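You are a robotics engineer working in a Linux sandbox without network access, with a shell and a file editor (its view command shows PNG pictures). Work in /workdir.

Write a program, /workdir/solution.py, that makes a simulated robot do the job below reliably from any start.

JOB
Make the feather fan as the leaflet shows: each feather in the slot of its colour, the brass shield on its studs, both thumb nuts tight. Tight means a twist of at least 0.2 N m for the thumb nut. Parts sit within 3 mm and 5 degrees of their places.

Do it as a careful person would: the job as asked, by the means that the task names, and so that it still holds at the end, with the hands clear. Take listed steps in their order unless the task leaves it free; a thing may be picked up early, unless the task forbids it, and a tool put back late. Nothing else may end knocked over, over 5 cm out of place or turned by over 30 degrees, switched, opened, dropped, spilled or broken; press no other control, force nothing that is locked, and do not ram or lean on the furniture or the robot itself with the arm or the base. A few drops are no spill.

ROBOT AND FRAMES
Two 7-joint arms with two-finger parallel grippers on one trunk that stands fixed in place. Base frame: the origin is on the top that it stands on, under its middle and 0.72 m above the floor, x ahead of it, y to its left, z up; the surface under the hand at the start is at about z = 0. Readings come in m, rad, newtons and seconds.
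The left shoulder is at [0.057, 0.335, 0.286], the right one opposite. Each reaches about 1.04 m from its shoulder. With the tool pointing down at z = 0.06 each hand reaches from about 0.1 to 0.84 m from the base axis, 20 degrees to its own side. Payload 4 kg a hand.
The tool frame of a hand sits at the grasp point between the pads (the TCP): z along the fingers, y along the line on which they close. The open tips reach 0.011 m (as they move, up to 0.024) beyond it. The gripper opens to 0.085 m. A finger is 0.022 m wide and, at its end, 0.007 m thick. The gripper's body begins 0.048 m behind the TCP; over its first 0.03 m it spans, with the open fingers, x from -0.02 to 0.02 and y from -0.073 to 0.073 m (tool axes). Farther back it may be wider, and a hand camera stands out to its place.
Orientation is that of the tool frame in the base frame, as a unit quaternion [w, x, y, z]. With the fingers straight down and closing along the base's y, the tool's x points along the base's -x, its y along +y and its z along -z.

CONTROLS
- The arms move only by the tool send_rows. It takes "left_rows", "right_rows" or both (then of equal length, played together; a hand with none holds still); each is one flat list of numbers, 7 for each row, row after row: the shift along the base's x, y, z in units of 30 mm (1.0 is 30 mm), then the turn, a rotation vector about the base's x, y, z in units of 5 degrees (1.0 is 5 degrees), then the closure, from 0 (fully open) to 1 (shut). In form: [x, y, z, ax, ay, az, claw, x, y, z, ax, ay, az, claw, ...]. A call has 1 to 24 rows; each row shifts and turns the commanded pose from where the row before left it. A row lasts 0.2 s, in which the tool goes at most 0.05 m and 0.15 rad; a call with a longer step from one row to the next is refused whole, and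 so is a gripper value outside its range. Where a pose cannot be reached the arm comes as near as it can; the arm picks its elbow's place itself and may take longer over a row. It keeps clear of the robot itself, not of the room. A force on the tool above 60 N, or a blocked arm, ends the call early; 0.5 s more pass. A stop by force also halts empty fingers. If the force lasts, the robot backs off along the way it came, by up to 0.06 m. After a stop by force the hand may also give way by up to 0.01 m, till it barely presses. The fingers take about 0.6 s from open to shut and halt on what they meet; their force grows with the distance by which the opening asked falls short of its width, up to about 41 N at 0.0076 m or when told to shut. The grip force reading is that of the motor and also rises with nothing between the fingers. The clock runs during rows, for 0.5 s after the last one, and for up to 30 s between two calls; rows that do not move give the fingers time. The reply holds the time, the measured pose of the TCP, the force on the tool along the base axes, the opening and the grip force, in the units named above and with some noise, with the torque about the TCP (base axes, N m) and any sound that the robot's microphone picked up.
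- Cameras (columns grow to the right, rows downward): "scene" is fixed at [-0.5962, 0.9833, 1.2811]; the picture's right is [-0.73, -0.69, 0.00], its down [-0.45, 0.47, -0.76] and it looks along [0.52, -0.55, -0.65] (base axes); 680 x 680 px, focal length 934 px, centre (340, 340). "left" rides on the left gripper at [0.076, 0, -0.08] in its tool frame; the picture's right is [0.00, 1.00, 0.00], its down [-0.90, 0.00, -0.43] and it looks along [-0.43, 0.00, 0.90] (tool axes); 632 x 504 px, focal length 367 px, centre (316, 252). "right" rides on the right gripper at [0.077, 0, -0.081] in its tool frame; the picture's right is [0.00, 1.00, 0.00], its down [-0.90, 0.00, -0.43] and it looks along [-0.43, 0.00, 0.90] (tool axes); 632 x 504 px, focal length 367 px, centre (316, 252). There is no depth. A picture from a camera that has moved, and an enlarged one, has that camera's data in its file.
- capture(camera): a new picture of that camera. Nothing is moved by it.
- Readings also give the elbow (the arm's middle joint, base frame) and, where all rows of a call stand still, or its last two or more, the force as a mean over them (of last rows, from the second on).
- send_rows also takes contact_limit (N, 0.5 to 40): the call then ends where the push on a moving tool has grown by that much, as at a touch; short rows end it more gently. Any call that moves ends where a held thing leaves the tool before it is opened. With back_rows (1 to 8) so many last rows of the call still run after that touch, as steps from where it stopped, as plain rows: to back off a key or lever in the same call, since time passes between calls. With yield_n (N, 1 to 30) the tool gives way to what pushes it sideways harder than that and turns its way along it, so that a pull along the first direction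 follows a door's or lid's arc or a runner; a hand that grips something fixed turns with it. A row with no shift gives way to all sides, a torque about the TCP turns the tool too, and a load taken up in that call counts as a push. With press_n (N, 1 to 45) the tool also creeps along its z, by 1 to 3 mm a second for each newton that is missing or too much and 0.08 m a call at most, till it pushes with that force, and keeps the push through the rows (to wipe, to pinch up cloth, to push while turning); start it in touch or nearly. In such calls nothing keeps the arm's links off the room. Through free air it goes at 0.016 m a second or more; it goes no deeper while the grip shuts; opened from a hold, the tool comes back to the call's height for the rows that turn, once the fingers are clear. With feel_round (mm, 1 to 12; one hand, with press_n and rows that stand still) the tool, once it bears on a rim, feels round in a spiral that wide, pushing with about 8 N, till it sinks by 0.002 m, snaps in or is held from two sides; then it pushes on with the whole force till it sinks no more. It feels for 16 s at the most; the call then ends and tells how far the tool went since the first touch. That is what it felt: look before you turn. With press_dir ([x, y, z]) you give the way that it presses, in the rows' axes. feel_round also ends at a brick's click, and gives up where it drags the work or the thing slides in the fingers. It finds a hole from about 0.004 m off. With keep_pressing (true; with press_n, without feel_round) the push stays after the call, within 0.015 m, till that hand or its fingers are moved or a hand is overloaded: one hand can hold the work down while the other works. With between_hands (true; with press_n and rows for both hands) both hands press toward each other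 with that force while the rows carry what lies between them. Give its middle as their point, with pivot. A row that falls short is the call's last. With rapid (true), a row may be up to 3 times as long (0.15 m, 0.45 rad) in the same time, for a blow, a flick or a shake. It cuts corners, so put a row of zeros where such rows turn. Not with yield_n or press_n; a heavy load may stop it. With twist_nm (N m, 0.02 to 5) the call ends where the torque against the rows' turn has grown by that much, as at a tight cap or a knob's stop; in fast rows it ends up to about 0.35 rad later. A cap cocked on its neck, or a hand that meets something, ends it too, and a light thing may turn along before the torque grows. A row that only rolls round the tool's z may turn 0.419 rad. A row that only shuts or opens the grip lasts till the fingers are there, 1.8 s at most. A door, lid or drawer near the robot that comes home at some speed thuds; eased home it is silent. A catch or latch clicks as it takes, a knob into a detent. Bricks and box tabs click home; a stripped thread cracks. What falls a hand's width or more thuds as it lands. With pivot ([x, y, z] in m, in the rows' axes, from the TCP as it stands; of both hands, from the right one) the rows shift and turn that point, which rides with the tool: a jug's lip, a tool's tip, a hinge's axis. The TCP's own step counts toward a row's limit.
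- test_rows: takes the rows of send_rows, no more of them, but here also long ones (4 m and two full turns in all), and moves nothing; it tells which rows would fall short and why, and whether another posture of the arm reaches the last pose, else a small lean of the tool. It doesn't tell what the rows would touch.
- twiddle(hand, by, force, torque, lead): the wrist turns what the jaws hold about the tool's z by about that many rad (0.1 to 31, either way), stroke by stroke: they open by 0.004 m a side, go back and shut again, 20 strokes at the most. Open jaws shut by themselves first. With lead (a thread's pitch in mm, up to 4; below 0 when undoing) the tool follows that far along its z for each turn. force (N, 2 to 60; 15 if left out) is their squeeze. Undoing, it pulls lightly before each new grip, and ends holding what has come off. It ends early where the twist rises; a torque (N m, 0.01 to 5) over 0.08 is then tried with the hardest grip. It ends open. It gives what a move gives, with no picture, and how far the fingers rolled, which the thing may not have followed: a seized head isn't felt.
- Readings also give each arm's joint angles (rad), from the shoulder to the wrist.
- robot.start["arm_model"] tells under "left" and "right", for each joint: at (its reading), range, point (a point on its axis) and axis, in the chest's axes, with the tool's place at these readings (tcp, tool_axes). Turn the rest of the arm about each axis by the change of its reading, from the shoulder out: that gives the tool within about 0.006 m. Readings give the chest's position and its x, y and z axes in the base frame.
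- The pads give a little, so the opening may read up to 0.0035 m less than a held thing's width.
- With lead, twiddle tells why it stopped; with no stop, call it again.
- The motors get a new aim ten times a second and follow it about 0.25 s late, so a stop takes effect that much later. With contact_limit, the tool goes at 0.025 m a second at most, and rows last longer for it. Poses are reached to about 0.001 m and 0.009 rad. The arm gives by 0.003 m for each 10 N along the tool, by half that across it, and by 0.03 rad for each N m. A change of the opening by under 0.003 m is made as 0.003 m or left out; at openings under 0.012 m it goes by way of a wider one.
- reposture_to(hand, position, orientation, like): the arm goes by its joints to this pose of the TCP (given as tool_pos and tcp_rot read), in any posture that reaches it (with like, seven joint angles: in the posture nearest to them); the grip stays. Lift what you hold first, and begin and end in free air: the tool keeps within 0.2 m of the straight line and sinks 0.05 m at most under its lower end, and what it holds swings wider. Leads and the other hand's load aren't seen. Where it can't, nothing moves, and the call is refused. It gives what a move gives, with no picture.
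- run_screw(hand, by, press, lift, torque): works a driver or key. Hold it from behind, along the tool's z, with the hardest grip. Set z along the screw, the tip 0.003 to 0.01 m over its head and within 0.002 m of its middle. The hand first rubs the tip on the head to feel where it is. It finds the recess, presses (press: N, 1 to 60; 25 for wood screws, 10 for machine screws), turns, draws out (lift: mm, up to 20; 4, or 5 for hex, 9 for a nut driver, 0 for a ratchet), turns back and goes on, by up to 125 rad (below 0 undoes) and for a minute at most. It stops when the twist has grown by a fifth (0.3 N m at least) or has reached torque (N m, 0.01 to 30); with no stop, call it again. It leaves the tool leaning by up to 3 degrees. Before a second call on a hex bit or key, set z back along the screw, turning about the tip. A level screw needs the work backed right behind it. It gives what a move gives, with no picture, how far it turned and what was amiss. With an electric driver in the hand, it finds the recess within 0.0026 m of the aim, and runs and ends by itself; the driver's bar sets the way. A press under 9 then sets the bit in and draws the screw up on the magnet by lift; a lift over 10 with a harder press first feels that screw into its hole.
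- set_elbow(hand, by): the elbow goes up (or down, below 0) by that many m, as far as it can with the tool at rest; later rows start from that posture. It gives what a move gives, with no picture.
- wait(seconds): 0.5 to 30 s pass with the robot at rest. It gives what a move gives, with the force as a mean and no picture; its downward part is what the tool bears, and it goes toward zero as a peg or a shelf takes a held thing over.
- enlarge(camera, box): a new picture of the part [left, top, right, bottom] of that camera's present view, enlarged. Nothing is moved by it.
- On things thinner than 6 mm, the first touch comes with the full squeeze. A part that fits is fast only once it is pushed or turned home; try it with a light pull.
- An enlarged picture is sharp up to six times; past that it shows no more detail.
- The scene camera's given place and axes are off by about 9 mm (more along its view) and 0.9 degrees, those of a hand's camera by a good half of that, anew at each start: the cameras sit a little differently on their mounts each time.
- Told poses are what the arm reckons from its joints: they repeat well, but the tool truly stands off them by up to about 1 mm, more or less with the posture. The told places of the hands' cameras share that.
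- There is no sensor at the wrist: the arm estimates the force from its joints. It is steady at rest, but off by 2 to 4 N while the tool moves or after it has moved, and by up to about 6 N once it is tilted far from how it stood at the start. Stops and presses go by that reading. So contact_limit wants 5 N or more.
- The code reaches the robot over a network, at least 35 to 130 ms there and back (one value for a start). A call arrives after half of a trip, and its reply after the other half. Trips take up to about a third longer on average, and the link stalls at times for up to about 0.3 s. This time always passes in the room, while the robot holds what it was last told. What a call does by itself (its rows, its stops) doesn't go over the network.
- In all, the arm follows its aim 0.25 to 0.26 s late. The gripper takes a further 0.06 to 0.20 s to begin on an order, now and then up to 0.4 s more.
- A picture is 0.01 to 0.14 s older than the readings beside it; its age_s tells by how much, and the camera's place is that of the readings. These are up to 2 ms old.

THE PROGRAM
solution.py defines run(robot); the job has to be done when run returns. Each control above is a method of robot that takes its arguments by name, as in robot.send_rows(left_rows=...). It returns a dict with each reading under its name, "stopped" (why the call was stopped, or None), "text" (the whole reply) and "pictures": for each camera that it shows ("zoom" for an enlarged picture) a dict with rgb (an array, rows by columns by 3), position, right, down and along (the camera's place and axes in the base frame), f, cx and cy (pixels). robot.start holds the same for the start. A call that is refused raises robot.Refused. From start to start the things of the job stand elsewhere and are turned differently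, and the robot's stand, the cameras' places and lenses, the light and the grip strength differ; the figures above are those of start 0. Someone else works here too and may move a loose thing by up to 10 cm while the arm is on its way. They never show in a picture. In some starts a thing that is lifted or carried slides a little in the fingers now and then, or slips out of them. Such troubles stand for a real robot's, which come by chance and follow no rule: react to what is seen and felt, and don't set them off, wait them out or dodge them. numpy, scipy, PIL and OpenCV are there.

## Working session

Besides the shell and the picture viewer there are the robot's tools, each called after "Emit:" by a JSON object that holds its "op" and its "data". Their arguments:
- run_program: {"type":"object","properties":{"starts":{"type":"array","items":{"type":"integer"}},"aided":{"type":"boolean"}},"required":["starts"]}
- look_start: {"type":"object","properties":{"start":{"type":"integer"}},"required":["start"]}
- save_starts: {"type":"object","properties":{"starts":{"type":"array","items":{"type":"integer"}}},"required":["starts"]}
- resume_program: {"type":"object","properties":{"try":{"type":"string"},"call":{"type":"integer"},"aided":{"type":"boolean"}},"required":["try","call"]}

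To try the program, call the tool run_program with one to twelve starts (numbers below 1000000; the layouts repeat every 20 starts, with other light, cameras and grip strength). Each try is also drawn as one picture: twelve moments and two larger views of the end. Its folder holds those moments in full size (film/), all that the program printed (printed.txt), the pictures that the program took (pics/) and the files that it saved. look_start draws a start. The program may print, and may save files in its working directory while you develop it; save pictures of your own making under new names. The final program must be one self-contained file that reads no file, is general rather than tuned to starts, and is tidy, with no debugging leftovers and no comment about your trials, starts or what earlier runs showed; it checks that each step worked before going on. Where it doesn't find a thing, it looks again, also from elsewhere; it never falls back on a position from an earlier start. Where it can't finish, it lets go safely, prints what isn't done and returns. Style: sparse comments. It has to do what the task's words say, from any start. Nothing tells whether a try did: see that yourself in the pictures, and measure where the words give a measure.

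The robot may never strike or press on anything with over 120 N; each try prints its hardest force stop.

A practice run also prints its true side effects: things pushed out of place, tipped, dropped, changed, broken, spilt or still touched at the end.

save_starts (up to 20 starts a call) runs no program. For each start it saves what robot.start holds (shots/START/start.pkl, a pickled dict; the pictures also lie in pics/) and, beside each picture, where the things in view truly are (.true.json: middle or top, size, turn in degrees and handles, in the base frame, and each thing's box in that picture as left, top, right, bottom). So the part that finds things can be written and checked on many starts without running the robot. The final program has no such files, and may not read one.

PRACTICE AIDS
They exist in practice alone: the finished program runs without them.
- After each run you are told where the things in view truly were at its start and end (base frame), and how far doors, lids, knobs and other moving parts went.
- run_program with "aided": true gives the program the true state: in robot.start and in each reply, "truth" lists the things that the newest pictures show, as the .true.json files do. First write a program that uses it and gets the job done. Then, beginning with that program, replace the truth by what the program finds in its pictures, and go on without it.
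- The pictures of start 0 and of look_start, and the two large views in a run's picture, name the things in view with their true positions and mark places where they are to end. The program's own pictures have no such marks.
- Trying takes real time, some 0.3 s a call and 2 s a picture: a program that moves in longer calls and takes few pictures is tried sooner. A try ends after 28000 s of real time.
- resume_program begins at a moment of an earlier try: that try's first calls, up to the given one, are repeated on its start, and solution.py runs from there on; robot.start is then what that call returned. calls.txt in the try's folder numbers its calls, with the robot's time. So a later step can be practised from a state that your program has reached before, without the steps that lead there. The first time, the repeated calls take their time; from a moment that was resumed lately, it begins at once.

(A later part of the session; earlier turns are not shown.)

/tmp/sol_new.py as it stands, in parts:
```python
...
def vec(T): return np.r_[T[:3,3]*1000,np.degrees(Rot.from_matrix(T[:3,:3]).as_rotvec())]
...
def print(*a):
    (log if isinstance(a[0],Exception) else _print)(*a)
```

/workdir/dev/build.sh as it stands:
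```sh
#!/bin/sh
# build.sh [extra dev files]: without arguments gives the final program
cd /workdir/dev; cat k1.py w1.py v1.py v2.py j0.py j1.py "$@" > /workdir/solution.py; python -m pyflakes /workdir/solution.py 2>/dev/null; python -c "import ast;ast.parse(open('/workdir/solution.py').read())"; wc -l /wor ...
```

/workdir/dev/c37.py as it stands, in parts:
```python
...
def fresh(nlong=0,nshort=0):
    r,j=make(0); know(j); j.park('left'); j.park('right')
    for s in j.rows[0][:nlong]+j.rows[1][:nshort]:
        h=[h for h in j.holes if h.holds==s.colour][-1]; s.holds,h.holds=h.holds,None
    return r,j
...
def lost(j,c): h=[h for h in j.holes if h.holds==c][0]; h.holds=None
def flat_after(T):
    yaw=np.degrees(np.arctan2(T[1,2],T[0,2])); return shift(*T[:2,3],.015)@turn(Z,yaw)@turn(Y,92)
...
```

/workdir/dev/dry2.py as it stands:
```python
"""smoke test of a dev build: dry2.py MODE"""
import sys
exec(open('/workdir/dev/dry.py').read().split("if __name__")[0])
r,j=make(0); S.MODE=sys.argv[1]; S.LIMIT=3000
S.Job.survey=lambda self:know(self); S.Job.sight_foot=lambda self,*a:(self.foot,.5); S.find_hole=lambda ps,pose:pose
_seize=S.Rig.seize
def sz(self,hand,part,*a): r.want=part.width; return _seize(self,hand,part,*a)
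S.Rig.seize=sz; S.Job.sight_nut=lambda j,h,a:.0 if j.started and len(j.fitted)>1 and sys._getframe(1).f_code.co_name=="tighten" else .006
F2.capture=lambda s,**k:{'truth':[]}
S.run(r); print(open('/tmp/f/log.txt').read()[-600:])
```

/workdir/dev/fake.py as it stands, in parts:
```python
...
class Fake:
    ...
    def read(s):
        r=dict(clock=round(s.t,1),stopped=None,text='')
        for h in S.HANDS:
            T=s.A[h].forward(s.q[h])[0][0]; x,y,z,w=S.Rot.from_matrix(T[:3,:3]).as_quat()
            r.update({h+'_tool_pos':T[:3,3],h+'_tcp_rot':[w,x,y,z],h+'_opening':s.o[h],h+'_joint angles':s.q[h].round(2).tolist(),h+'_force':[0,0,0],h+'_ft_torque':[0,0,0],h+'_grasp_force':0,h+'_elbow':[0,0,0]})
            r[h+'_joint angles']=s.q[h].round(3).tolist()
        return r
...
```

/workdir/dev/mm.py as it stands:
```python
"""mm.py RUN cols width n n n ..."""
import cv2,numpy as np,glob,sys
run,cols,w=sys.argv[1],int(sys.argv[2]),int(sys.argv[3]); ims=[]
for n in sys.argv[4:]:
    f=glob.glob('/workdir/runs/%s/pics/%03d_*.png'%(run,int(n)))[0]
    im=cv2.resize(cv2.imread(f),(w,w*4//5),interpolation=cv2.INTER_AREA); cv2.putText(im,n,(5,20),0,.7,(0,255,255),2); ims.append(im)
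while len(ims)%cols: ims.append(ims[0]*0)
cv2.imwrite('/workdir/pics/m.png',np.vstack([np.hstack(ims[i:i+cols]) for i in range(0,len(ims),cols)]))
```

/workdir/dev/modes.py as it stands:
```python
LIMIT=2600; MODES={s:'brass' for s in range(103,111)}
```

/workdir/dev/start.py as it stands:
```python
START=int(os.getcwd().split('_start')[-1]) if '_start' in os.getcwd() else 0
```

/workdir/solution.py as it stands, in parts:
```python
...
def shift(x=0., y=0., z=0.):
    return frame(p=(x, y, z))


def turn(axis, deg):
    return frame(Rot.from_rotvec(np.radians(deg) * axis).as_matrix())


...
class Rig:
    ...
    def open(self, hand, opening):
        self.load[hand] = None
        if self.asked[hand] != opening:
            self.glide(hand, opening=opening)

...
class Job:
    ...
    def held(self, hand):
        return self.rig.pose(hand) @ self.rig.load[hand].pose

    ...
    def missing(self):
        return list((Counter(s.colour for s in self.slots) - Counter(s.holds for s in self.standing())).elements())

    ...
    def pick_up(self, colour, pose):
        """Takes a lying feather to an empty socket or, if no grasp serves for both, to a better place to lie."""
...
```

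```bash
cd /workdir/dev; cat j1.py | sed -n 1,420p
```

```text
# ---- the job

WORKPLACE = np.array([[.1, -.55], [.55, .55]])
OVERVIEWS = [(np.array([.33, y, 0]), .15) for y in (-.27, .27)]
PARKING = {hand: shift(.34, .52 * SIDE[hand], .34) @ pointing(-90 * SIDE[hand], 25) for hand in HANDS}
TRIAL_OFFSETS = .001 * np.array([(0, 0), (1.8, 0), (-1.8, 0), (3.6, 0), (-3.6, 0), (0, 2), (0, -2), (.9, 0), (-.9, 0), (5.4, 0)])


class Job:
    def __init__(self, robot):
        self.rig = Rig(robot)
        self.cameras = Cameras(self.rig)
        self.rows = [[Socket(on_arch(x, angle), colour, angle) for angle, colour in row.items()] for x, row in ROWS]
        self.slots, self.holes = sum(self.rows, []), []
        self.foot, self.surveyed = np.eye(4), False
        self.loose, self.fitted = {SHIELD.name: [], NUT.name: []}, []
        self.hand = self.bound_for = self.started = self.last_place = None
        self.lanes, self.pushes, self.parked = np.linspace(-.6, .6, 36), [], {}
        for hand in HANDS:
            q, grade, _ = self.rig.postures(hand, [PARKING[hand]], self.fixed())
            elbow = self.rig.arms[hand].forward(q)[1][:, 3, 2]
            self.parked[hand] = q[np.argmax(3 * grade + 2 * elbow - .1 * np.abs(q[:, [0, 2]]).sum(1))]

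    # -- room to move

    def far(self):
        return max(s.pose[0, 3] for s in self.holes + self.slots) + .15 if self.surveyed else WORKPLACE[1, 0]

    def fixed(self):
        """All but the feathers. A ramp stands for whatever lies beyond the parts, a slab for what is not yet seen."""
        far = self.far()
        ramp = [rod((far, y, 0), (far + .17, y, .265), .025, 10) for y in self.lanes]
        if not self.surveyed:
            return np.vstack([MAST, slab((.2, far), WORKPLACE[:, 1], .19, .04)] + ramp)
        pairs = combinations_with_replacement([hole.pose for hole in self.holes], 2)
        parts = [(self.foot, FOOT_SHAPE)] + [((a + b) / 2, RACK_SHAPE) for a, b in pairs if norm(a - b) < .073]
        parts += [(T, part.shape) for part in (SHIELD, NUT) for T in self.loose[part.name]]
        parts += [(self.foot @ T, part.shape) for part, T in self.fitted]
        return np.vstack([MAST] + ramp + [placed(T, shape) for T, shape in parts])

    def standing(self):
        return [s for s in self.holes + self.slots if s.holds]

    def world(self):
        return np.vstack([self.fixed()] + [placed(s.feather_pose(), FEATHERS[s.holds].shape) for s in self.standing()])

    def grade(self, hand, path, opening, world, floor=BOARD):
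        """1 if the hand can follow the path with room to spare, 0 if not at all."""
        bodies = {h: self.rig.body(h, self.parked[h]) for h in HANDS}
        near = np.vstack([world] + [body[:6] for body in bodies.values()])
        room = (hand_gap(path, opening, near, floor).min() + .002) / .004
        if room <= 0:
            return 0
        return min(room, self.rig.postures(hand, path, np.vstack([world, bodies[OTHER[hand]]]))[1].max(initial=0))

    def park(self, hand):
        rig = self.rig
        if norm(rig.pose(hand) - PARKING[hand]) > .05 and not rig.take_up(hand, [self.parked[hand]], self.world()):
            rig.travel(hand, [PARKING[hand]], self.world())

    def go(self, hand, path, opening=None, then=None):
        self.park(OTHER[hand])
        self.hand = hand
        if opening is not None:
            self.rig.open(hand, opening)
        self.rig.travel(hand, path, self.world(), then)

    # -- looking

    def look(self, hand, at, size):
        picture = self.cameras.take(hand, at, size)
        for socket in self.standing():
            picture.hide([COLLAR[socket.holds], VANE[socket.holds]], socket.feather_pose())
        return picture

    def views(self, hand, places, size, look=None):
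        """Pictures from those of the places that can be reached, from farther off where feathers are in the way."""
        for target, heading, tilt, distance in places:
            poses = np.array([viewpoint(target, heading, tilt, distance + more) for more in np.arange(0, .15, .015)])
            clear = np.min([hand_gap(poses, opening, self.world(), BOARD) for opening in (0, .085)], 0) > .02
            try:
                self.go(hand, [poses[np.argmax(clear) if clear.any() else -1]])
            except NoWay:
                continue
            self.rig.open(hand, .085)
            yield (look or self.look)(hand, target, size)

    def look_over(self, centre, reach):
        """Pictures of the table round a point, from above and aslant."""
        places = [(centre + side * reach * Y, 0, -22, .36) for side in (-1, 1)]
        places += [(centre, heading, 0, .38) for heading in (0, -60, 60, -120, 120)]
        return list(islice(self.views(HANDS[int(centre[1] < 0)], places, 1), 3))

    def searches(self):
        """Pictures from ever other places, beginning where the last part was handled."""
        first = [] if self.last_place is None else [(np.r_[np.clip(self.last_place[:2], *WORKPLACE), 0], .08)]
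        for centre, reach in first + OVERVIEWS + [((self.far() - .04) * X, .1)]:
            pictures = self.look_over(centre, reach)
            if pictures:
                yield pictures, np.minimum(around(centre, .2 + reach), (self.far(), np.inf))

    def sight_foot(self, picture, area):
        """Where the foot stands, going by its dots and by the feathers in it."""
        seated = [(inv(self.foot) @ slot.feather_pose(), slot.holds) for slot in self.slots if slot.holds]
        probes = FOOT_PROBES + [(apply(T, COLLAR_AXIS), colour, .05) for T, colour in seated]
        pose, score = best_of(fit[::-1] for fit in find_foot([picture], probes, area))
        if score < .4:
            return None, 0
        for T, colour in seated:
            picture.hide([COLLAR[colour], VANE[colour]], pose @ T)
        return align([picture], DOTS, pose, (1.5, 1.5, 4, 1, 1, 1), pose @ shift(*DOT_CENTRES.mean(0)))

    def move_foot(self, pose):
        for slot in self.slots:
            slot.pose = pose @ inv(self.foot) @ slot.pose
        self.foot = pose

    def follow_foot(self):
        centre = self.foot[:3, 3]
        places = [(centre, *view, .36) for view in ((0, -22), (0, 0), (-45, 0), (45, 0))]
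        for picture in self.views(HANDS[int(centre[1] > 0)], places, .45, self.cameras.take):
            pose, seen = self.sight_foot(picture, around(centre, .2))
            if seen > .35:
                if norm(apply(pose, DOT_CENTRES) - apply(self.foot, DOT_CENTRES), axis=1).max() > .004:
                    change = level(pose, 0) @ inv(self.foot)
                    self.move_foot(level(pose, 0))
                    self.follow_board(change)
                return

    def follow_board(self, change):
        """Sees whether the board, with its racks and loose parts, has moved along with the foot."""
        pictures = [picture for overview in OVERVIEWS for picture in self.look_over(*overview)]
        probes = [(np.vstack([apply(hole.pose, points) for hole in self.holes]), *rest) for points, *rest in RACK_PROBES]
        change = search(pictures, probes, np.array([np.eye(4), change]), (1, 1, 0, 0, 0, .2), 1)[0][1]
        for hole in self.holes:
            hole.pose = change @ hole.pose
        self.loose = {name: [change @ T for T in poses] for name, poses in self.loose.items()}

    def survey(self):
        self.holes, self.loose = [], {SHIELD.name: [], NUT.name: []}
        pictures = [picture for centre, reach in OVERVIEWS for picture in self.look_over(centre, reach)]
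        foot, seen = best_of(self.sight_foot(picture, WORKPLACE) for picture in pictures)
        if seen < .3:
            raise Mishap('the foot is not in sight')
        self.move_foot(level(foot, 0))
        for hand in HANDS:
            top, sightings = apply(self.foot, DOT_CENTRES.mean(0)), []
            places = [(top, *view, .27) for view in ((0, -22), (0, 12), (-50, 0), (50, 0), (-90, 0), (90, 0))]
            for picture in self.views(hand, places, .22):
                pose, seen = self.sight_foot(picture, around(top, .08))
                if seen > .3:
                    sightings.append((picture, picture.project(apply(pose, DOT_CENTRES))))
                if len(sightings) == 4:
                    break
            self.move_foot(self.cameras.calibrate(hand, sightings, self.foot))
        for picture in pictures:
            picture.pose = picture.told @ self.cameras.mount[picture.hand]
        for colour, n in Counter(slot.colour for slot in self.slots).items():
            found = [T for score, T in find_standing(pictures, WORKPLACE, colour)[:n] if score > .65]
            self.holes += [Socket(T, holds=colour) for T in found]
            for picture, T in product(pictures, found):
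                picture.hide([VANE[colour]], T)
        if len(self.holes) < len(self.slots) / 2:
            raise Mishap('the racks are not in sight')
        places = np.array([hole.pose[:3, 3] for hole in self.holes])
        steps = places[np.argsort(norm(places[:, None] - places, axis=2))[:, 1]] - places
        across = np.median(steps * np.sign(steps @ self.foot[:3, 1])[:, None], 0)
        for hole in self.holes:
            hole.pose = hole.pose @ turn(Z, np.degrees(np.arctan2(-across[0], across[1])))
        for part in (SHIELD, NUT):
            self.seek(part, pictures, WORKPLACE)
        self.surveyed = True

    def refit(self, picture, look, spread):
        """Corrects where the hand's load sits between the fingers."""
        load, tool = self.rig.load[picture.hand], self.rig.pose(picture.hand)
        load.pose = inv(tool) @ align([picture], look, tool @ load.pose, spread, tool @ PADS)[0]

    def held(self, hand):
        return self.rig.pose(hand) @ self.rig.load[hand].pose

    # -- feathers

    def missing(self):
        return list((Counter(s.colour for s in self.slots) - Counter(s.holds for s in self.standing())).elements())

    def fill(self, row):
        """A fallen feather that cannot be got at waits until the others have left the racks."""
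        for _ in range(5):
            if not any(self.recover(colour) for colour in set(self.missing())):
                break
        planner, open_row = Planner(self.rig, self.fixed(), self.parked), list(row)
        for colour in self.missing():
            spare = planner.spare(self.holes, open_row, colour)
            open_row = [slot for slot in open_row if slot is not spare]
        for source, target, hand, grasp in planner.plan(self.holes, open_row, self.slots):
            self.transfer(source, target, hand, feather_grasp(*grasp))
        if not all(slot.holds for slot in row):
            raise Mishap(f'a {self.missing()[0]} feather lies out of reach')

    def transfer(self, source, target, hand, grasp):
        colour, (off, over, home, back) = source.holds, feather_path(source.pose, grasp)
        self.go(hand, [off, back, home, over], GRASP_OPENING, feather_path(target.pose, grasp))
        source.holds, self.bound_for = None, target
        if source.colour:
            pose = self.sight_seated(hand, colour, source.feather_pose())
        else:
            pose = self.sight_racked(hand, colour, source.pose)
            source.pose = level(pose, RACK)
        self.draw(hand, colour, pose, grasp)
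        self.deliver(hand, colour, target, grasp)

    def sight_racked(self, hand, colour, pose):
        picture = self.look(hand, apply(pose, .015 * Z), .09)
        pose, seen = align([picture], [COLLAR[colour]], pose, (3, 3, .5, 0, 0, 0))
        if seen < .1 or seen + share([picture], apply(pose, COLLAR_AXIS), colour) / 2 < .24:
            raise Mishap(f'the {colour} feather is not in its rack')
        return pose

    def sight_seated(self, hand, colour, pose):
        picture, look = self.look(hand, apply(pose, .015 * Z), .09), 2 * [COLLAR[colour]] + [VANE[colour]]
        pose, seen = align([picture], look, pose, (.6, .6, 4, 3, 1.5, 0), pose @ shift(z=-.005))
        if seen < .17:
            raise Mishap(f'the {colour} feather does not stand where it was put')
        return pose

    def draw(self, hand, colour, pose, grasp):
        rig, (off, _, home, back) = self.rig, feather_path(pose, grasp)
        rig.open(hand, GRASP_OPENING)
        rig.glide(hand, back, home, step=.01)
        rig.seize(hand, FEATHERS[colour], pose, grasp)
        try:
            rig.pull(hand, pose @ shift(z=.035) @ grasp)
        except Mishap:
            rig.load[hand] = None
            rig.glide(hand, home, step=.003, contact_limit=6)
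            raise
        rig.glide(hand, off, step=.012)

    def deliver(self, hand, colour, socket, grasp):
        rig = self.rig
        self.go(hand, feather_path(socket.pose, grasp))
        for _ in range(3):
            try:
                seat = self.insert(hand, colour, socket)
            except Mishap:
                # A feather that has slid down into the socket, or sticks in it, is left there.
                sunk = rig.opening(hand) < .009 and (inv(socket.pose) @ self.held(hand))[2, 3] < TANG + .008
                if sunk or not rig.move(hand, .05 * socket.pose[:3, 2], contact_limit=10):
                    rig.load[hand] = None
                raise
            rest = Socket(seat, angle=socket.angle).feather_pose()
            self.release(hand, rest, feather_path(seat, grasp)[0])
            pose = self.sight_seated(hand, colour, rest)
            if (inv(seat) @ pose)[2, 3] < (.001 if socket.colour else .002):
                socket.holds = colour
                return
            self.draw(hand, colour, pose, grasp)
        raise Mishap(f'the {colour} feather does not stay down')

    def release(self, hand, rest, off):
        """Opens as far as the neighbours allow. The feather sags to its rest; a pad that it leant on would drag it up."""
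        tool, world = self.rig.pose(hand), self.world()
        sag = np.clip(apply(rest - self.held(hand), .019 * Z) @ tool[:3, 1], -.002, .002)
        way_out = lambda aside: [tool @ shift(y=aside), tool @ shift(y=aside, z=-.028)]

        def room(opening, aside):
            own = opening / 2 - .006 - max(abs(aside - .4 * sag), abs(aside - 1.2 * sag))
            return min(own, hand_gap(way_out(aside), opening, world, BOARD).min() + .002)

        opening, aside = max(product(np.linspace(RELEASE_OPENING, GRASP_OPENING, 4), np.linspace(-.002, .002, 9)),
                             key=lambda way: room(*way))
        self.rig.open(hand, opening)
        self.rig.glide(hand, *way_out(aside), off, step=.008)

    def insert(self, hand, colour, socket):
        rig, load, seat = self.rig, self.rig.load[hand], socket.pose
        height = lambda: (inv(seat) @ self.held(hand))[2, 3]
        gripped, first_miss = self.sight_tang(hand, colour, load.pose), 0
        x, y, _ = seat[:3, :3].T @ rig.pose(hand)[:3, 2]
        ahead = unit(np.array([x, y, 0]))
        for far, aside in TRIAL_OFFSETS:
            offset = far * np.sign(first_miss) * ahead + aside * np.cross(Z, ahead)
            tool = lambda u: seat @ shift(*offset + u * Z) @ inv(load.pose)
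            rig.glide(hand, tool(TANG + .006), step=.012)
            self.sight_tang(hand, colour, gripped)
            if socket.colour and hand_gap(feather_path(seat, inv(load.pose))[1:], .012, self.world(), BOARD).min() < -.0035:
                raise Mishap(f'the {colour} feather has turned too far in the fingers')
            seat = self.sight_socket(hand, colour, socket)
            rig.glide(hand, tool(TANG + .003))
            entered = rig.glide(hand, tool(TANG - .007), step=.0012, contact_limit=10)
            if entered:
                rig.glide(hand, tool(-.003), step=.003, contact_limit=9)
                if height() > .002:
                    self.rock(hand, seat)
                    rig.move(hand, -(height() + .003) * seat[:3, 2], step=.003, contact_limit=15)
                if height() < .003:
                    return seat
            # A tip that touches early lies farther along the camera's line of sight than it seemed.
            first_miss = first_miss or TANG - .001 - height()
            rig.pull(hand, shift(*(TANG + .005 - height()) * seat[:3, 2]) @ rig.pose(hand))
            if entered:
                gripped = self.sight_tang(hand, colour, gripped, (-.001, -.006))
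        raise Mishap(f'the {colour} feather does not go in')

    def rock(self, hand, seat):
        """Frees a jammed tang by leaning to and fro about the slot's mouth under a light push."""
        tool, mouth = self.rig.pose(hand), shift(*seat[:3, 3])
        leans = [mouth @ turn(tool[:3, 1], angle) @ inv(mouth) @ tool for angle in (3.5, -3.5, 2, 0)]
        self.rig.glide(hand, *leans, step=.0007, press_n=9, press_dir=(-seat[:3, 2]).tolist())

    def sight_tang(self, hand, colour, gripped, slides=(.002, .007)):
        """Finds how the feather sits between the fingers; it may have slid and turned since it sat as gripped."""
        tool, load, look = self.rig.pose(hand), self.rig.load[hand], TANG_FACES + 2 * [COLLAR[colour]]
        picture = self.cameras.take(hand, apply(self.held(hand), -.003 * Z), .075, masks=2)
        fit = lambda pose, spread=(1.2, 1, 1.2, 1.5, 2.5, 1.5): align([picture], look, pose, spread, tool @ PADS)
        slips = [fit(tool @ PADS @ turn(Y, lean) @ inv(PADS) @ gripped @ shift(z=-slide), (2, 1, 2, 2, 4, 2))
                 for lean, slide in product((-7, 0, 7, 14), slides) if lean >= 0 or slide < 0]
        (steady, seen), (slipped, better) = fit(tool @ gripped), fit(best_of(slips)[0])
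        load.pose = inv(tool) @ (slipped if better > seen + .13 else steady)
        # A collar that is pinched by two of its twelve corners can roll onto its flats.
        if abs(heading_and_tilt(inv(gripped))[0] % 30 - 15) > 7.5:
            rolled, best = best_of(fit(steady @ turn(Z, roll)) for roll in (-15, 15))
            if best > max(seen + .05, better - .08):
                load.pose = inv(tool) @ rolled
                raise Mishap(f'the {colour} feather has rolled in the fingers')
        return load.pose

    def sight_socket(self, hand, colour, socket):
        picture = self.look(hand, socket.pose[:3, 3], .11)
        picture.hide(FEATHERS[colour].look, self.held(hand))
        if socket.colour:
            fit = lambda foot: align([picture], ARCH_MARKS, foot, (1, 1, .6, 0, 0, 0))
            foot, seen = best_of([fit(self.foot), fit(align([picture], DOTS, self.foot, (3, 3, 1, 0, 0, 0))[0])])
            if seen < .22:
                across_view = np.r_[ring(.003), ring(.006, n=12)] @ picture.pose[:3, :3].T
                foot, seen = best_of([(foot, seen)] + [fit(shift(*way) @ self.foot) for way in across_view])
            seat = foot @ inv(self.foot) @ socket.pose
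        else:
            seat, seen = align([picture], HOLE_MARKS, find_hole([picture], socket.pose), (.6, .6, .5, 0, 0, 0))
        if seen < .15:
            raise Mishap('the slot is not where it was')
        return seat

    def recover(self, colour):
        """Finds a feather that is in none of the known places and brings it nearer to its slot, if it can."""
        tried, far = [], self.far()
        for pictures, area in self.searches():
            fit = lambda T: align(pictures, FEATHERS[colour].look, T, (3, 3, 3, 3, 3, 12), T @ shift(z=.03))
            empty = [s for s in self.holes + self.slots if not s.holds]
            for score, T in find_standing(pictures, area, colour) if len(self.holes) < len(self.slots) else ():
                if score > .6 and all(norm(T[:3, 3] - hole.pose[:3, 3]) > .03 for hole in self.holes):
                    empty.append(Socket(frame(self.holes[0].pose[:3, :3], T[:3, 3])))
            leads = [fit(T) for score, T in find_in_sockets(pictures, empty, colour) if score > .4]
            near = lambda T: T[0, 3] < far - .02
            on_table = lambda T: share(pictures, apply(T, vane_edge(colour, .008)), 'table') > .25
            for hidden, within, likely in (([], area, near), ([], np.c_[(far - .03, far + .15), area[:, 1]], on_table),
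                                           (FOOT_BULK, np.minimum(area, (far - .1, np.inf)), near)):
                found = find_feather([picture.hide(hidden, self.foot) for picture in pictures], within, colour)
                fits = [fit(T) for score, T in found if score > .5 and likely(T)]
                leads += sorted(fits, key=lambda fit: -fit[1])[:2]
            for pose, seen in sorted(leads, key=lambda fit: -fit[1]):
                middle = apply(pose, .05 * Z)
                if seen > .15 and all(norm(middle - other) > .03 for other in tried):
                    tried.append(middle)
                    if (pose := self.examine(colour, pose, empty)) is not None:
                        self.open_lanes(apply(pose, .015 * Z))
                        return self.adopt(colour, pose, empty) or self.redraw(colour, pose) or self.pick_up(colour, pose)
        raise Mishap(f'a {colour} feather is not to be found')

    def open_lanes(self, collar):
        """For a feather that lies beyond the parts: takes the ramp away where the bare table is seen."""
        if collar[0] > self.far() - .05 and (pictures := self.look_over(collar, .08)):
            ground = np.array([np.linspace((self.far(), y, 0), (self.far() + .13, y, 0), 10) for y in self.lanes])
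            self.lanes = self.lanes[(share(pictures, ground, 'table') < .45) & (np.abs(self.lanes - collar[1]) > .025)]

    def close_views(self, point, size):
        places = [(point, *view, .32) for view in ((0, -22), (-60, 5), (60, 5), (0, 10), (-120, 0), (120, 0))]
        return list(islice(self.views(HANDS[int(point[1] < 0)], places, size), 3))

    def examine(self, colour, pose, sockets):
        """The feather's pose from close by, or None if what was seen is no such feather."""
        middle = apply(pose, .05 * Z)
        pictures = self.close_views(middle, .3)
        if len(pictures) < 2:
            return None
        found = find_feather(pictures, around(middle, .1), colour)[:4] + find_in_sockets(pictures, sockets, colour)
        starts = [T @ turn(Z, roll) for T in [pose] + [T for _, T in found] for roll in range(0, 180, 30)]
        pose, seen = pin_down(pictures, feather_probes(colour), FEATHERS[colour].look, starts, (3, 3, 3, 3, 3, 6))
        # Marble and paper can pass for a white feather.
        sure = seen + rate(pictures, feather_probes(colour), [pose])[0] / 4 > (.6 if colour == 'white' else .43)
        return pose @ turn(Z, 180 * (pose[0, 0] < 0)) if sure else None

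    def adopt(self, colour, pose, sockets):
        """Takes note of a feather that stands well in a socket where it may be."""
        for socket in sockets:
            off = inv(socket.feather_pose()) @ pose
            if socket.colour in (None, colour) and off.diagonal().min() > .97 and norm(off[:3, 3]) < .006:
                if off[2, 3] < (.0007 if socket.colour else .003):
                    socket.holds = colour
                    self.holes += [socket] * (socket not in self.holes + self.slots)
                    return True
        return False

    def open_sockets(self, colour):
        sockets = self.holes + [s for s in [self.bound_for] if s and s.colour == colour]
        return [socket for socket in sockets if not socket.holds]

    def redraw(self, colour, pose):
        """Takes a feather that stands askew like one that stands in a socket."""
        if pose[2, 2] < .5:
            return False
        stray = Socket(pose, colour, holds=colour)
        planner, filled = Planner(self.rig, self.fixed(), self.parked), {s: s.holds for s in self.standing() + [stray]}
        ways = [(*planner.best_grasp(stray, target, filled), target) for target in self.open_sockets(colour)]
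        _, way, target = min(ways, key=lambda way: way[0] - bool(way[2].colour), default=(0, None, None))
        if way:
            self.slots.append(stray)
```

```bash
cd /workdir/dev; sed -n 420,760p j1.py
```

```text
            self.slots.append(stray)
            try:
                self.transfer(stray, target, way[0], feather_grasp(*way[1]))
            finally:
                self.slots.pop()
        return bool(way)

    def pinches(self, pose, sockets, world, floor):
        """Ways to take a lying feather, with their merits; only one held by the middle of its collar can go in a socket."""
        for along, width, tilts in PINCHES:
            ways = []
            for tilt, heading, hand in product(tilts, range(0, 360, 15), HANDS):
                grasp = shift(z=along) @ low_grasp(heading, tilt)
                grade = (pose @ grasp)[2, 2] < -.3 and self.grade(hand, approach(pose @ grasp), width + .006, world, floor)
                if grade > .1:
                    ways.append((.3 * grade, hand, grasp, width, None, np.eye(4)))
                    for socket, flip in product(sockets if tilt <= 45 and not along else (), (np.eye(4), turn(Z, 180))):
                        both = min(grade, self.grade(hand, feather_path(socket.pose, flip @ grasp), RELEASE_OPENING, world))
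                        if both > .1:
                            ways.append((both + .3 * grade - .2 * bool(socket.colour), hand, grasp, width, socket, flip))
                        if both == grade:
                            break
            yield from ways
            if any(way[0] > .18 for way in ways):
                return

    def pick_up(self, colour, pose):
        """Takes a lying feather to an empty socket or, if no grasp serves for both, to a better place to lie."""
        rig, world = self.rig, self.world()
        floor = BOARD if apply(pose, .015 * Z)[2] > BOARD + .002 else 0
        ways = list(self.pinches(pose, self.open_sockets(colour) if abs(pose[2, 1]) < .4 else [], world, floor))
        if not ways:
            return self.push(pose, world, floor)
        _, hand, grasp, width, socket, flip = max(ways, key=lambda way: way[0] + .05 * rig.random.random())
        self.go(hand, approach(pose @ grasp), GRASP_OPENING)
        picture = self.look(hand, apply(pose, .02 * Z), .12)
        pose, _ = align([picture], FEATHERS[colour].look, pose, (1.5, 1.5, 1.5, 1, 1, 2), pose @ shift(z=.03))
        off, near, home = approach(pose @ grasp)
        rig.glide(hand, near, step=.01, opening=width + .0075)
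        if not rig.reach_for(hand, home):
            rig.move(hand, .001 * Z)
        rig.seize(hand, FEATHERS[colour]._replace(width=width), pose @ inv(flip), flip @ grasp)
        rig.move(hand, .07 * Z)
        if socket:
            self.deliver(hand, colour, socket, flip @ grasp)
        else:
            rig.load[hand].shelved = True
            self.let_go()
        return True

    def push(self, pose, world, floor):
        """Slides a feather's collar into the open with the shut fingertips, if they can come down behind it."""
        rig, stem, ways = self.rig, placed(pose, STEM), []
        room = lambda part, move: ball_gap([part[:, :3] + move + .01 * Z], part[:, 3], world)[0]
        futile = [way for place, way in self.pushes if norm(place - pose[:3, 3]) < .006]
        for heading, length, aside in product(range(0, 360, 15), (.02, .035, .05, .07), (-.007, 0, .007)):
            plough = shift(*apply(pose, .015 * Z)) @ turn(Z, heading) @ shift(y=aside)
            move = length * plough[:3, 0]
            gain = min(.022, room(stem[:4], move)) - room(stem[:4], 0)
            if gain > .003 and min(room(stem, t * move) for t in (.25, .5, .75, 1)) > min(0, room(stem, 0)) - .002:
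                x, y, _, radius = placed(inv(plough), stem).T
                start = plough @ shift((x - radius)[np.abs(y) < .011 + radius].min() - .009, 0, -.001)
                # A push toward the tang is the steadier one: the vane trails behind.
                merit = gain - .1 * length - .3 * abs(aside) - .004 * pose[:3, 2] @ unit(move) + .004 * rig.random.random()
                merit -= .03 * sum(way @ unit(move) > .7 for way in futile)
                ways.append((merit, start, move + .003 * unit(move)))
        leans = [np.eye(4)] + [turn(axis, angle) for axis in (X, Y) for angle in (-22, 22)]
        for (_, start, move), lean, side, hand in product(sorted(ways, key=lambda way: -way[0]), leans, (-90, 90), HANDS):
            low = start @ lean @ pointing(side, 0) @ shift(z=-fingertip(0))
            path = [shift(z=.07) @ low, low, shift(*move / 2) @ low, shift(*move) @ low]
            if self.grade(hand, path, 0, world, floor) > .5:
                self.pushes.append((pose[:3, 3], unit(move)))
                self.go(hand, path, 0)
                rig.glide(hand, shift(z=.01) @ low, step=.008, contact_limit=8)
                rig.reach_for(hand, shift(z=-.008) @ low)
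                rig.move(hand, .001 * Z)
                rig.move(hand, move, step=.004, contact_limit=9)
                rig.move(hand, .06 * Z)
                self.last_place = path[-1][:3, 3]
                return True
        return False

    # -- shield and nuts

    def seek(self, part, pictures, area):
        for pose in part.find(pictures, area):
            known = [(other, T) for other in (SHIELD, NUT) for T in self.loose[other.name]]
            known += [(other, self.foot @ T) for other, T in self.fitted if other is part]
            gaps = [ball_gap(pose[None, None, :3, 3], 0, placed(T, other.shape))[0] for other, T in known]
            if min(gaps, default=1) > .008 and sum(other is part for other, _ in known) < part.number:
                self.loose[part.name].append(pose)

    def fetch(self, part, grasps, placing):
        """Picks up a loose part with the first hand and grasp that also suit the path placing(grasp)."""
        rig, known = self.rig, self.loose[part.name]
        for pictures, area in () if known else self.searches():
            self.seek(part, pictures, area)
            if known:
                break
        if not known:
            raise Mishap(f'a {part.name} is not to be found')
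        pose, world = known[0], self.world()
        to_foot = (self.foot - pose)[:2, 3]
        inward = .06 * unit(to_foot) if norm(to_foot) > .17 else -.01 * self.foot[:2, 0]
        descent = lambda T: [shift(*inward * T[2, 2] ** 2, .09) @ T, shift(z=.03) @ T, T, shift(*inward, .045) @ T]
        floor = min(BOARD, *(apply(pose, solid.points)[:, 2].min() + .001 for solid in part.look))
        opening = part.width + .012
        best = 0, 0, None, None
        for grasp, hand in product(grasps, HANDS):
            if best[0] < 1 and (grade := self.grade(hand, descent(pose @ grasp), opening, world, floor)):
                both = min(grade, self.grade(hand, placing(grasp), opening, world)) if grasp[2, 2] < 0 else 0
                best = max(best, (round(both, 1), min(grade, .5), hand, grasp), key=lambda way: way[:2])
        both, grade, hand, grasp = best
        if not grade:
            known.pop(0)
            raise Mishap(f'the {part.name} lies out of reach')
        self.go(hand, descent(pose @ grasp), .06, placing(grasp))
        known.pop(0)
        for leg, spread in ((1, (3, 3, 1, .5, .5, 2)), (2, (1.5, 1.5, .7, .5, .5, 1))):
            picture = self.look(hand, pose[:3, 3], .08 + 2 * np.abs(part.shape[:, 1]).max())
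            pose, seen = best_of(align([picture], part.look, pose @ flip, spread, level(pose, pose[2, 3])) for flip in part.flips)
            if seen < .3:
                raise Mishap(f'the {part.name} is not where it was')
            if pose[2, 2] * grasp[2, 2] > 0:
                known.insert(0, pose)
                raise Mishap(f'the {part.name} lies the other way up')
            rig.open(hand, (.06, opening)[leg - 1])
            rig.glide(hand, descent(pose @ grasp)[leg], step=.005, contact_limit=10)
        rig.seize(hand, part, pose, grasp)
        rig.glide(hand, *descent(pose @ grasp)[1::2], step=.01)
        if not both:
            raise Mishap(f'the {part.name} has to be laid down and taken anew')
        return hand, grasp

    def sight_seat(self, picture):
        picture.hide(SHIELD_LOOK, self.held(picture.hand))
        foot, seen = align([picture], STUD_LOOK, self.foot, (1.2, 1.2, .3, 0, 0, .3))
        return (foot if seen > .2 else self.foot) @ SHIELD_SEAT

    def sight_stud(self, picture, axis):
        """A stud is faint against the shield, so the marble's edge is fitted along with it."""
        picture.hide(NUT_LOOK, self.held(picture.hand))
        look = [Solid(apply(inv(axis) @ self.foot, MARBLE_LOOK.points), 'white')] + 3 * [STUD_IN_SHIELD]
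        pose, seen = best_of(align([picture], look, axis @ shift(*start), (2, 2, .3, 0, 0, .3))
                             for start in (0 * Z, *ring(.003, n=4)))
        return pose if seen > .3 else axis

    def feel_round(self, hand):
        self.rig.send(hand, [np.zeros(6)] * 2, press_n=8, feel_round=4, press_dir=[0, 0, -1])

    def fit_shield(self):
        rig, seat = self.rig, self.foot @ SHIELD_SEAT
        placing = lambda grasp: [shift(z=z) @ seat @ grasp for z in (.06, .02, 0)]
        hand, grasp = self.fetch(SHIELD, [shield_grasp(*way) for way in BRASS_GRASPS], placing)
        aside = (inv(seat) @ self.held(hand))[1, 3]
        for y in (.2, .1):
            via = seat @ shift(-.006, y * np.sign(aside), .027) @ grasp
            if abs(aside) > y + .03 and self.grade(hand, [via], SHIELD.width, self.world()) > .5:
                self.go(hand, [via], then=placing(grasp))
        self.go(hand, placing(grasp))
        load = rig.load[hand]
        for x, y in TRIAL_OFFSETS[[0, 0, 1, 2, 5, 6]] / 2:
            tool = lambda z: seat @ shift(x, y, z) @ inv(load.pose)
            picture = self.look(hand, self.held(hand)[:3, 3], 1)
            for spread in ((2, .7, 2, 2, 5, 5), (1, .5, 1, 1, 2, 1)):
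                self.refit(picture, SHIELD_LOOK, spread)
            seat = self.sight_seat(picture)
            rig.glide(hand, tool(.022), step=.01)
            self.refit(self.look(hand, self.held(hand)[:3, 3], 1), SHIELD_LOOK, (1, .5, 1, 1, 2, 1))
            rig.glide(hand, tool(.02))
            if not rig.glide(hand, tool(.011), step=.001, contact_limit=6):
                self.feel_round(hand)
            if self.held(hand)[2, 3] < STUD_TOP - .003:
                rig.move(hand, (MARBLE - .002 - self.held(hand)[2, 3]) * Z, step=.002, contact_limit=7)
            if self.held(hand)[2, 3] < MARBLE + .004:
                break
            rig.move(hand, (MARBLE + .06 - self.held(hand)[2, 3]) * Z)
        else:
            raise Mishap('the shield does not go onto its studs')
        rig.open(hand, .034)
        rig.move(hand, .05 * Z)
        pose, seen = align([self.look(hand, seat[:3, 3], 1)], SHIELD_LOOK, seat, (1, 1, 2.5, 1.5, 1.5, .7))
        if seen < .25 or np.abs(apply(pose, SHIELD_SHAPE[:, :3]) - apply(seat, SHIELD_SHAPE[:, :3])).mean(0).max() > .0045:
            raise Mishap('the shield does not lie flat on the foot')
        self.fitted.append((SHIELD, inv(self.foot) @ seat))

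    def stroke(self, axis):
        """Tool poses: standing off a stud, then the start, the middle and the end of one turning stroke."""
        poses = [level(axis, NUT_SEAT + .001) @ nut_grasp(heading, 8, .0075) for heading in (40, 0, -40)]
        return [shift(-.01, 0, .045) @ poses[0]] + poses

    def sight_nut(self, hand, axis):
        """How far the nut on this stud still stands above the shield."""
        picture = self.look(hand, level(axis, NUT_SEAT)[:3, 3], .07)
        fits = [align([picture], NUT_LOOK, level(axis, NUT_SEAT + gap), (.5, .5, 2, 0, 0, 0)) for gap in (0, .003, .006)]
        pose, seen = best_of(fits)
        if seen < .2:
            raise Mishap('the thumb nut is not on its stud')
        return pose[2, 3] - NUT_SEAT

    def start_nut(self, n):
        rig, axis = self.rig, self.foot @ shift(*STUDS[n])
        hand, _ = self.fetch(NUT, NUT_GRASPS, lambda grasp: self.stroke(axis))
        load = rig.load[hand]
        self.go(hand, self.stroke(axis))
        for x, y in TRIAL_OFFSETS[[0, 0, 1, 2, 5, 6]]:
            picture = self.look(hand, self.held(hand)[:3, 3] - .015 * Z, .1)
            self.refit(picture, NUT_LOOK, (2, .5, 2, .5, 4, 0))
            axis = self.sight_stud(picture, self.foot @ shift(*STUDS[n]))
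            above = frame(self.held(hand)[:3, :3], axis[:3, 3] + (x, y, 0))
            rig.glide(hand, level(above, STUD_TOP + NUT_HEIGHT + .003) @ inv(load.pose), step=.01)
            if not rig.glide(hand, level(above, STUD_TOP + NUT_HEIGHT - .006) @ inv(load.pose), step=.001, contact_limit=6):
                self.feel_round(hand)
            *aside, height = (self.held(hand) - axis)[:3, 3]
            if norm(aside) < .005 and MARBLE + height < STUD_TOP + NUT_HEIGHT - .004:
                break
            rig.glide(hand, self.stroke(axis)[0], step=.008)
        else:
            raise Mishap('the thumb nut does not go onto its stud')
        axis = frame(self.foot[:3, :3], self.held(hand)[:3, 3])
        rig.open(hand, .034)
        rig.glide(hand, shift(z=.015) @ rig.pose(hand), self.stroke(axis)[0], step=.01)
        gap = self.sight_nut(hand, axis)
        if not .0025 < gap < .0105:
            self.loose[NUT.name].insert(0, level(axis, NUT_SEAT + gap))
            raise Mishap('the thumb nut does not sit on the thread')
        self.fitted.append((NUT, inv(self.foot) @ level(axis, NUT_SEAT + .006)))
        self.started = hand, gap

    def tighten(self):
        """Turns the nut that was put on last until it has come down and stops the twist, stroke after stroke."""
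        rig, (hand, first), axis = self.rig, self.started, self.foot @ self.fitted[-1][1]
        off, *stroke = path = self.stroke(axis)
        strokes = stops = 0
        for _ in range(8):
            self.go(hand, path, .034)
            down = self.sight_nut(hand, axis) < max(.003, first - .003)
            if stops > 2 and (down or strokes > 22) or down and strokes > 39:
                return
            rig.glide(hand, shift(z=.015) @ stroke[0], stroke[0], step=.01)
            for _ in range(8):
                strokes += 1
                stopped = not rig.glide(hand, *stroke[1:], opening=0, twist_nm=.45)
                rig.glide(hand, stroke[0], opening=.034)
                stops += stopped
                if stopped and stops > 2:
                    break
            rig.glide(hand, shift(z=.015) @ stroke[0], off, step=.01)
        raise Mishap('the thumb nut does not come down tight')

    # -- when a step goes wrong

    def let_go(self):
        """Sets down what the working hand holds, and draws the hand back."""
        rig, hand = self.rig, self.hand
        if hand is None:
            return
        load = rig.load[hand]
        if load and load.part.colour and abs(load.width - load.part.width) < .0013 and not load.shelved:
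            self.shelve(hand, load)
        if rig.load[hand] and load.width > .001:
            self.set_down(hand, load)
        self.last_place = rig.pose(hand)[:3, 3]
        if not rig.asked[hand]:
            rig.open(hand, max(rig.opening(hand) + .006, RELEASE_OPENING))
        if self.last_place[2] < .2:
            back = rig.pose(hand) @ shift(z=-.03)
            rig.glide(hand, back, shift(z=.03) @ back, step=.006, contact_limit=10)
        self.hand = None

    def shelve(self, hand, load):
        load.shelved, grasp, world = True, inv(load.pose), self.world()
        for hole in sorted(self.holes, key=lambda hole: norm((hole.pose - self.held(hand))[:3, 3])):
            if not hole.holds and self.grade(hand, feather_path(hole.pose, grasp), RELEASE_OPENING, world) > .1:
                return self.deliver(hand, load.part.colour, hole, grasp)

    def set_down(self, hand, load):
        """Lays the load on a free spot of the board, where it can be taken up well."""
        rig, part, world = self.rig, load.part, self.world()
        if abs(load.width - part.width) > .002 and load.shape is part.shape:
            load.shape = part.shape + [0, 0, 0, .012]
            if part.colour:
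                # A feather that slides off its collar is caught by the quill, its vane flat between the pads.
                load.pose = inv(shift(z=.025) @ feather_grasp(90, heading_and_tilt(load.pose)[1]))
            if not rig.move(hand, .06 * Z, contact_limit=10):
                return
        rest = part.laid(inv(load.pose))
        tool = rest @ inv(load.pose)
        tool[2, 3] += max(0, .002 - hand_gap(tool, load.width + .006, world[:0], 0)[0])
        places = np.array([shift(*self.foot[:2, 3] + (x, y), BOARD) @ turn(Z, yaw) for x, y, yaw in
                           product(np.arange(-.06, .1, .02), np.arange(-.36, .37, .02), range(0, 360, 30))])
        lying = apply(rest, part.shape[::5, :3]) @ places[:, :3, :3].transpose(0, 2, 1) + places[:, None, :3, 3]
        room = ball_gap(lying * [1, 1, 0] + .02 * Z, 0, world) + .006 * rig.random.random(len(places))
        handy = lambda place: any(all(self.grade(h, approach(place @ T), part.width + .006, world) > .6
                                      for T in part.retakes) for h in HANDS)
        for choosy in (True, False):
            for place in places[np.argsort(-room)[:min(400, (room > .02).sum())]]:
                path = [shift(z=.08) @ place @ tool, place @ tool]
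                if self.grade(hand, path, load.width + .006, world) > .6 and (not choosy or handy(place)):
                    self.go(hand, path)
                    rig.glide(hand, path[1], step=.004, contact_limit=6)
                    return
        raise Mishap(f'there is no room to set the {part.name} down')

    def persist(self, step, *arguments):
        for attempt in range(14):
            try:
                if attempt:
                    self.let_go()
                    if self.surveyed:
                        self.follow_foot()
                step(*arguments)
                return True
            except (Mishap, self.rig.robot.Refused) as mishap:
                print(mishap)
                self.rig.setbacks += [self.rig.aim] * bool(self.rig.aim)
        return False

    def withdraw(self):
        self.let_go()
        for hand in HANDS:
            self.park(hand)


def run(robot):
    job = Job(robot)
    steps = [('finding the parts', job.survey),
             ('the long feathers', job.fill, job.rows[0]),
             ('the short feathers', job.fill, job.rows[1]),
             ('the shield', job.fit_shield),
             ('putting on the first thumb nut', job.start_nut, 0),
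             ('tightening the first thumb nut', job.tighten),
             ('putting on the second thumb nut', job.start_nut, 1),
             ('tightening the second thumb nut', job.tighten)]
    while steps and job.persist(*steps[0][1:]):
        steps.pop(0)
    job.persist(job.withdraw)
    print('Not done: ' + ', '.join(step[0] for step in steps) if steps else 'The fan is finished.')
```

```bash
cd /workdir/dev; cat dry.py; ./build.sh log.py start.py modes.py e24.py; timeout 560 python dry2.py natural; grep -c "MISHAP\|Traceback" /tmp/f/log.txt
```

```text
"""Dry run of the motions with ideal perception."""
import os; os.environ['OMP_NUM_THREADS']='1';os.environ['OPENBLAS_NUM_THREADS']='1'
import sys,time,numpy as np
os.makedirs('/tmp/f',exist_ok=True); os.chdir('/tmp/f')
sys.path[:0]=['/workdir','/workdir/dev']; import solution as S; from fake import Fake
from solution import *
class F2(Fake):
    want=.0117
    def send_rows(s,**k):
        r=Fake.send_rows(s,**k)
        for h in HANDS:
            if h+'_rows' in k: s.o[h]=max(.085*(1-k[h+'_rows'][-1]),s.want if k[h+'_rows'][-1]==1 else 0)
        return s.read()
class P:
    def __init__(s,h): s.hand=h
    def hide(s,*a): return s
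def make(n):
    r=F2(n); S.Cameras.take=lambda self,h,*a,**k:P(h); S.share=lambda *a:1; S.align=lambda ps,so,pose,*a:(pose,.6)
    j=Job(Spy(r))
    return r,j
def know(j):
    j.move_foot(shift(.31,.085)); j.loose={SHIELD.name:[shift(.209,-.29,.017)],NUT.name:[shift(.215,y,.022) for y in (.27,.34)]}
    j.holes=[Socket(shift(x,y,RACK),holds=c) for x,y,c in [(.3,.265,'brown'),(.3,.327,'red'),(.3,.389,'red'),(.38,.295,'brown'),(.38,.357,'green'),(.38,.419,'green'),(.3,-.235,'blue'),(.3,-.297,'yellow'),(.3,-.359,'blue'),(.38,-.265,'yellow'),(.38,-.327,'white')]]
    j.surveyed=True
if __name__=='__main__':
    r,j=make(int(sys.argv[1])); t=time.time()
    print([len(j.look_over(*o)) for o in OVERVIEWS],r.t)
    top=np.array([.337,.085,.075])
    for h in HANDS: print(h,[len(list(j.views(h,[(top,*v,.27)],.2))) for v in ((0,-22),(0,12),(-50,0),(50,0),(-90,0),(90,0))],r.t)
    know(j)
    for row in j.rows: j.fill(row); print(r.t,time.time()-t)
    r.want=.018; j.fit_shield(); r.want=.0254; j.sight_nut=lambda *a:0.
    for n in (0,1): j.start_nut(n); j.tighten()
    j.withdraw(); print(r.t,time.time()-t)
    import resource; print('MB',resource.getrusage(resource.RUSAGE_SELF).ru_maxrss/1000)
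1966 /workdir/solution.py
The fan is finished.
ll 259 real 61
 781.9 # start_nut call 355 real 61
 793.9    seized right (60, 8) 0.0254 0
 796.5    fetched thumb nut right (60, 8) 0.0254
 796.5    route right 1 0.14 m 0.4 rad x 0.23-0.26 z<0.11 q6 0.9 0.7
 804.7 # tighten call 368 real 62
1049.8 # let_go call 464 real 63
1063.8 END -40 red unseen
1063.8 END -24 green unseen
1063.8 END -8 brown unseen
1063.8 END 8 brown unseen
1063.8 END 24 green unseen
1063.8 END 40 red unseen
1063.8 END -32 yellow unseen
1063.8 END -16 blue unseen
1063.8 END 0 white unseen
1063.8 END 16 blue unseen
1063.8 END 32 yellow unseen
1063.8 END []
1063.8 real 63

0
```

```bash
cd /workdir/dev
cat > c116.py <<'E'
exec(open('/workdir/dev/c37.py').read().split("which=sys.argv")[0])
cases=[('blue',6,2,shift(.401,-.04,.015)@turn(Z,yaw)@turn(Y,92)) for yaw in (0,60,120,180,240,300)]
for colour,nl,ns,T in cases:
    r,j=fresh(nl,ns); lost(j,colour); r.want=.0117; t=time.time()
    laid=[]
    sd=j.set_down
    def set_down(h,L):
        sd(h,L); laid.append(j.held(h))
    j.set_down=set_down
    try:
        res=j.pick_up(colour,T)
    except Mishap as e: res=str(e)
    print(S.vec(T),res,'missing',j.missing(),'laid',[ (S.vec(x),x[:3,2].round(2)) for x in laid],round(time.time()-t))
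    if laid:
        try: res=j.pick_up(colour,flat_after(laid[0]))
        except Mishap as e: res=str(e)
        print('    then',res,j.missing(),round(time.time()-t))
E
timeout 560 python c116.py
```

```text
[401. -40.  15.   0.  92.   0.] True missing ['blue'] laid [(array([ 369.9, -154.8,   18.4, -109.5,   -0. ,  142.8]), array([-1. ,  0. ,  0.3]))] 6
    then True [] 10
[401.  -40.   15.  -47.7  82.7  46.1] True missing [] laid [] 3
[401.  -40.   15.  -92.6  53.4  89.4] True missing ['blue'] laid [(array([229.7, 409.9,  26.9, -39.1,  67.6,  50.9]), array([0.5, 0.8, 0.3]))] 7
    then True [] 8
[ 401.   -40.    15.  -129.5    0.   125. ] True missing ['blue'] laid [] 5
[401.  -40.   15.   92.6  53.4 -89.4] True missing ['blue'] laid [(array([ 269.8, -154.7,   26.9,    0. ,   75. ,   -0. ]), array([ 1. , -0. ,  0.3]))] 5
    then True [] 12
[401.  -40.   15.   47.7  82.7 -46.1] True missing [] laid [] 1
```

```bash
cd /workdir/dev; cat u0.py; python mm.py 040_start224 3 632 350 354 360 889 892 896; cat ../runs/040_start224/printed.txt
```

```text
"""offline helpers for runs of the final build (no log)"""
exec(open('/workdir/dev/d0.py').read()); use('j0.py','j1.py')
def raw(run,n):
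    f=files('%s/pics/%03d_*.png'%(run,n))[0]; d=json.load(open(f[:-3]+'json')); d['rgb']=cv2.imread(f)[...,::-1]; return d
@cache
def setup(run):
    fs=[f for f in files(run+'/pics/*.png') if '000_' not in f]; cast={}
    for f in fs[:6]: cast.setdefault(f[:-4].split('_')[-1],colour_cast(cv2.imread(f)[...,::-1]))
    zs=[int(os.path.basename(f)[:3]) for f in fs if 'zoom' in f][:8]; C=Cameras(None); C.sight_pads=lambda h:None; foot=shift(.31,.085); J=Job.__new__(Job); J.slots=[]; J.foot=foot
    for h,ns in (('left',zs[:4]),('right',zs[4:])):
        ss=[]
        for n in ns:
            p=Picture(raw(run,n),h,np.eye(4),cast[h]); p.hide(fingers(.085),p.told@inv(CAMERA)); pose,seen=J.sight_foot(p,around(np.array([.337,.085]),.08))
            if seen>.3: ss.append((p,p.project(apply(pose,DOT_CENTRES))))
        foot=C.calibrate(h,ss,foot)
    return C.mount,cast,foot
def P(run,n,h,opening=.012,masks=10):
    M,cast,foot=setup(run); p=Picture(raw(run,n),h,M[h],cast[h]); p.tool=p.told@inv(CAMERA); return p.hide(fingers(opening)[:masks],p.tool)
the white feather slipped in the left hand
a white feather is not to be found
a white feather is not to be found
a white feather is not to be found
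the white feather does not go in
the white feather does not go in
the white feather slipped in the left hand
The fan is finished.
```

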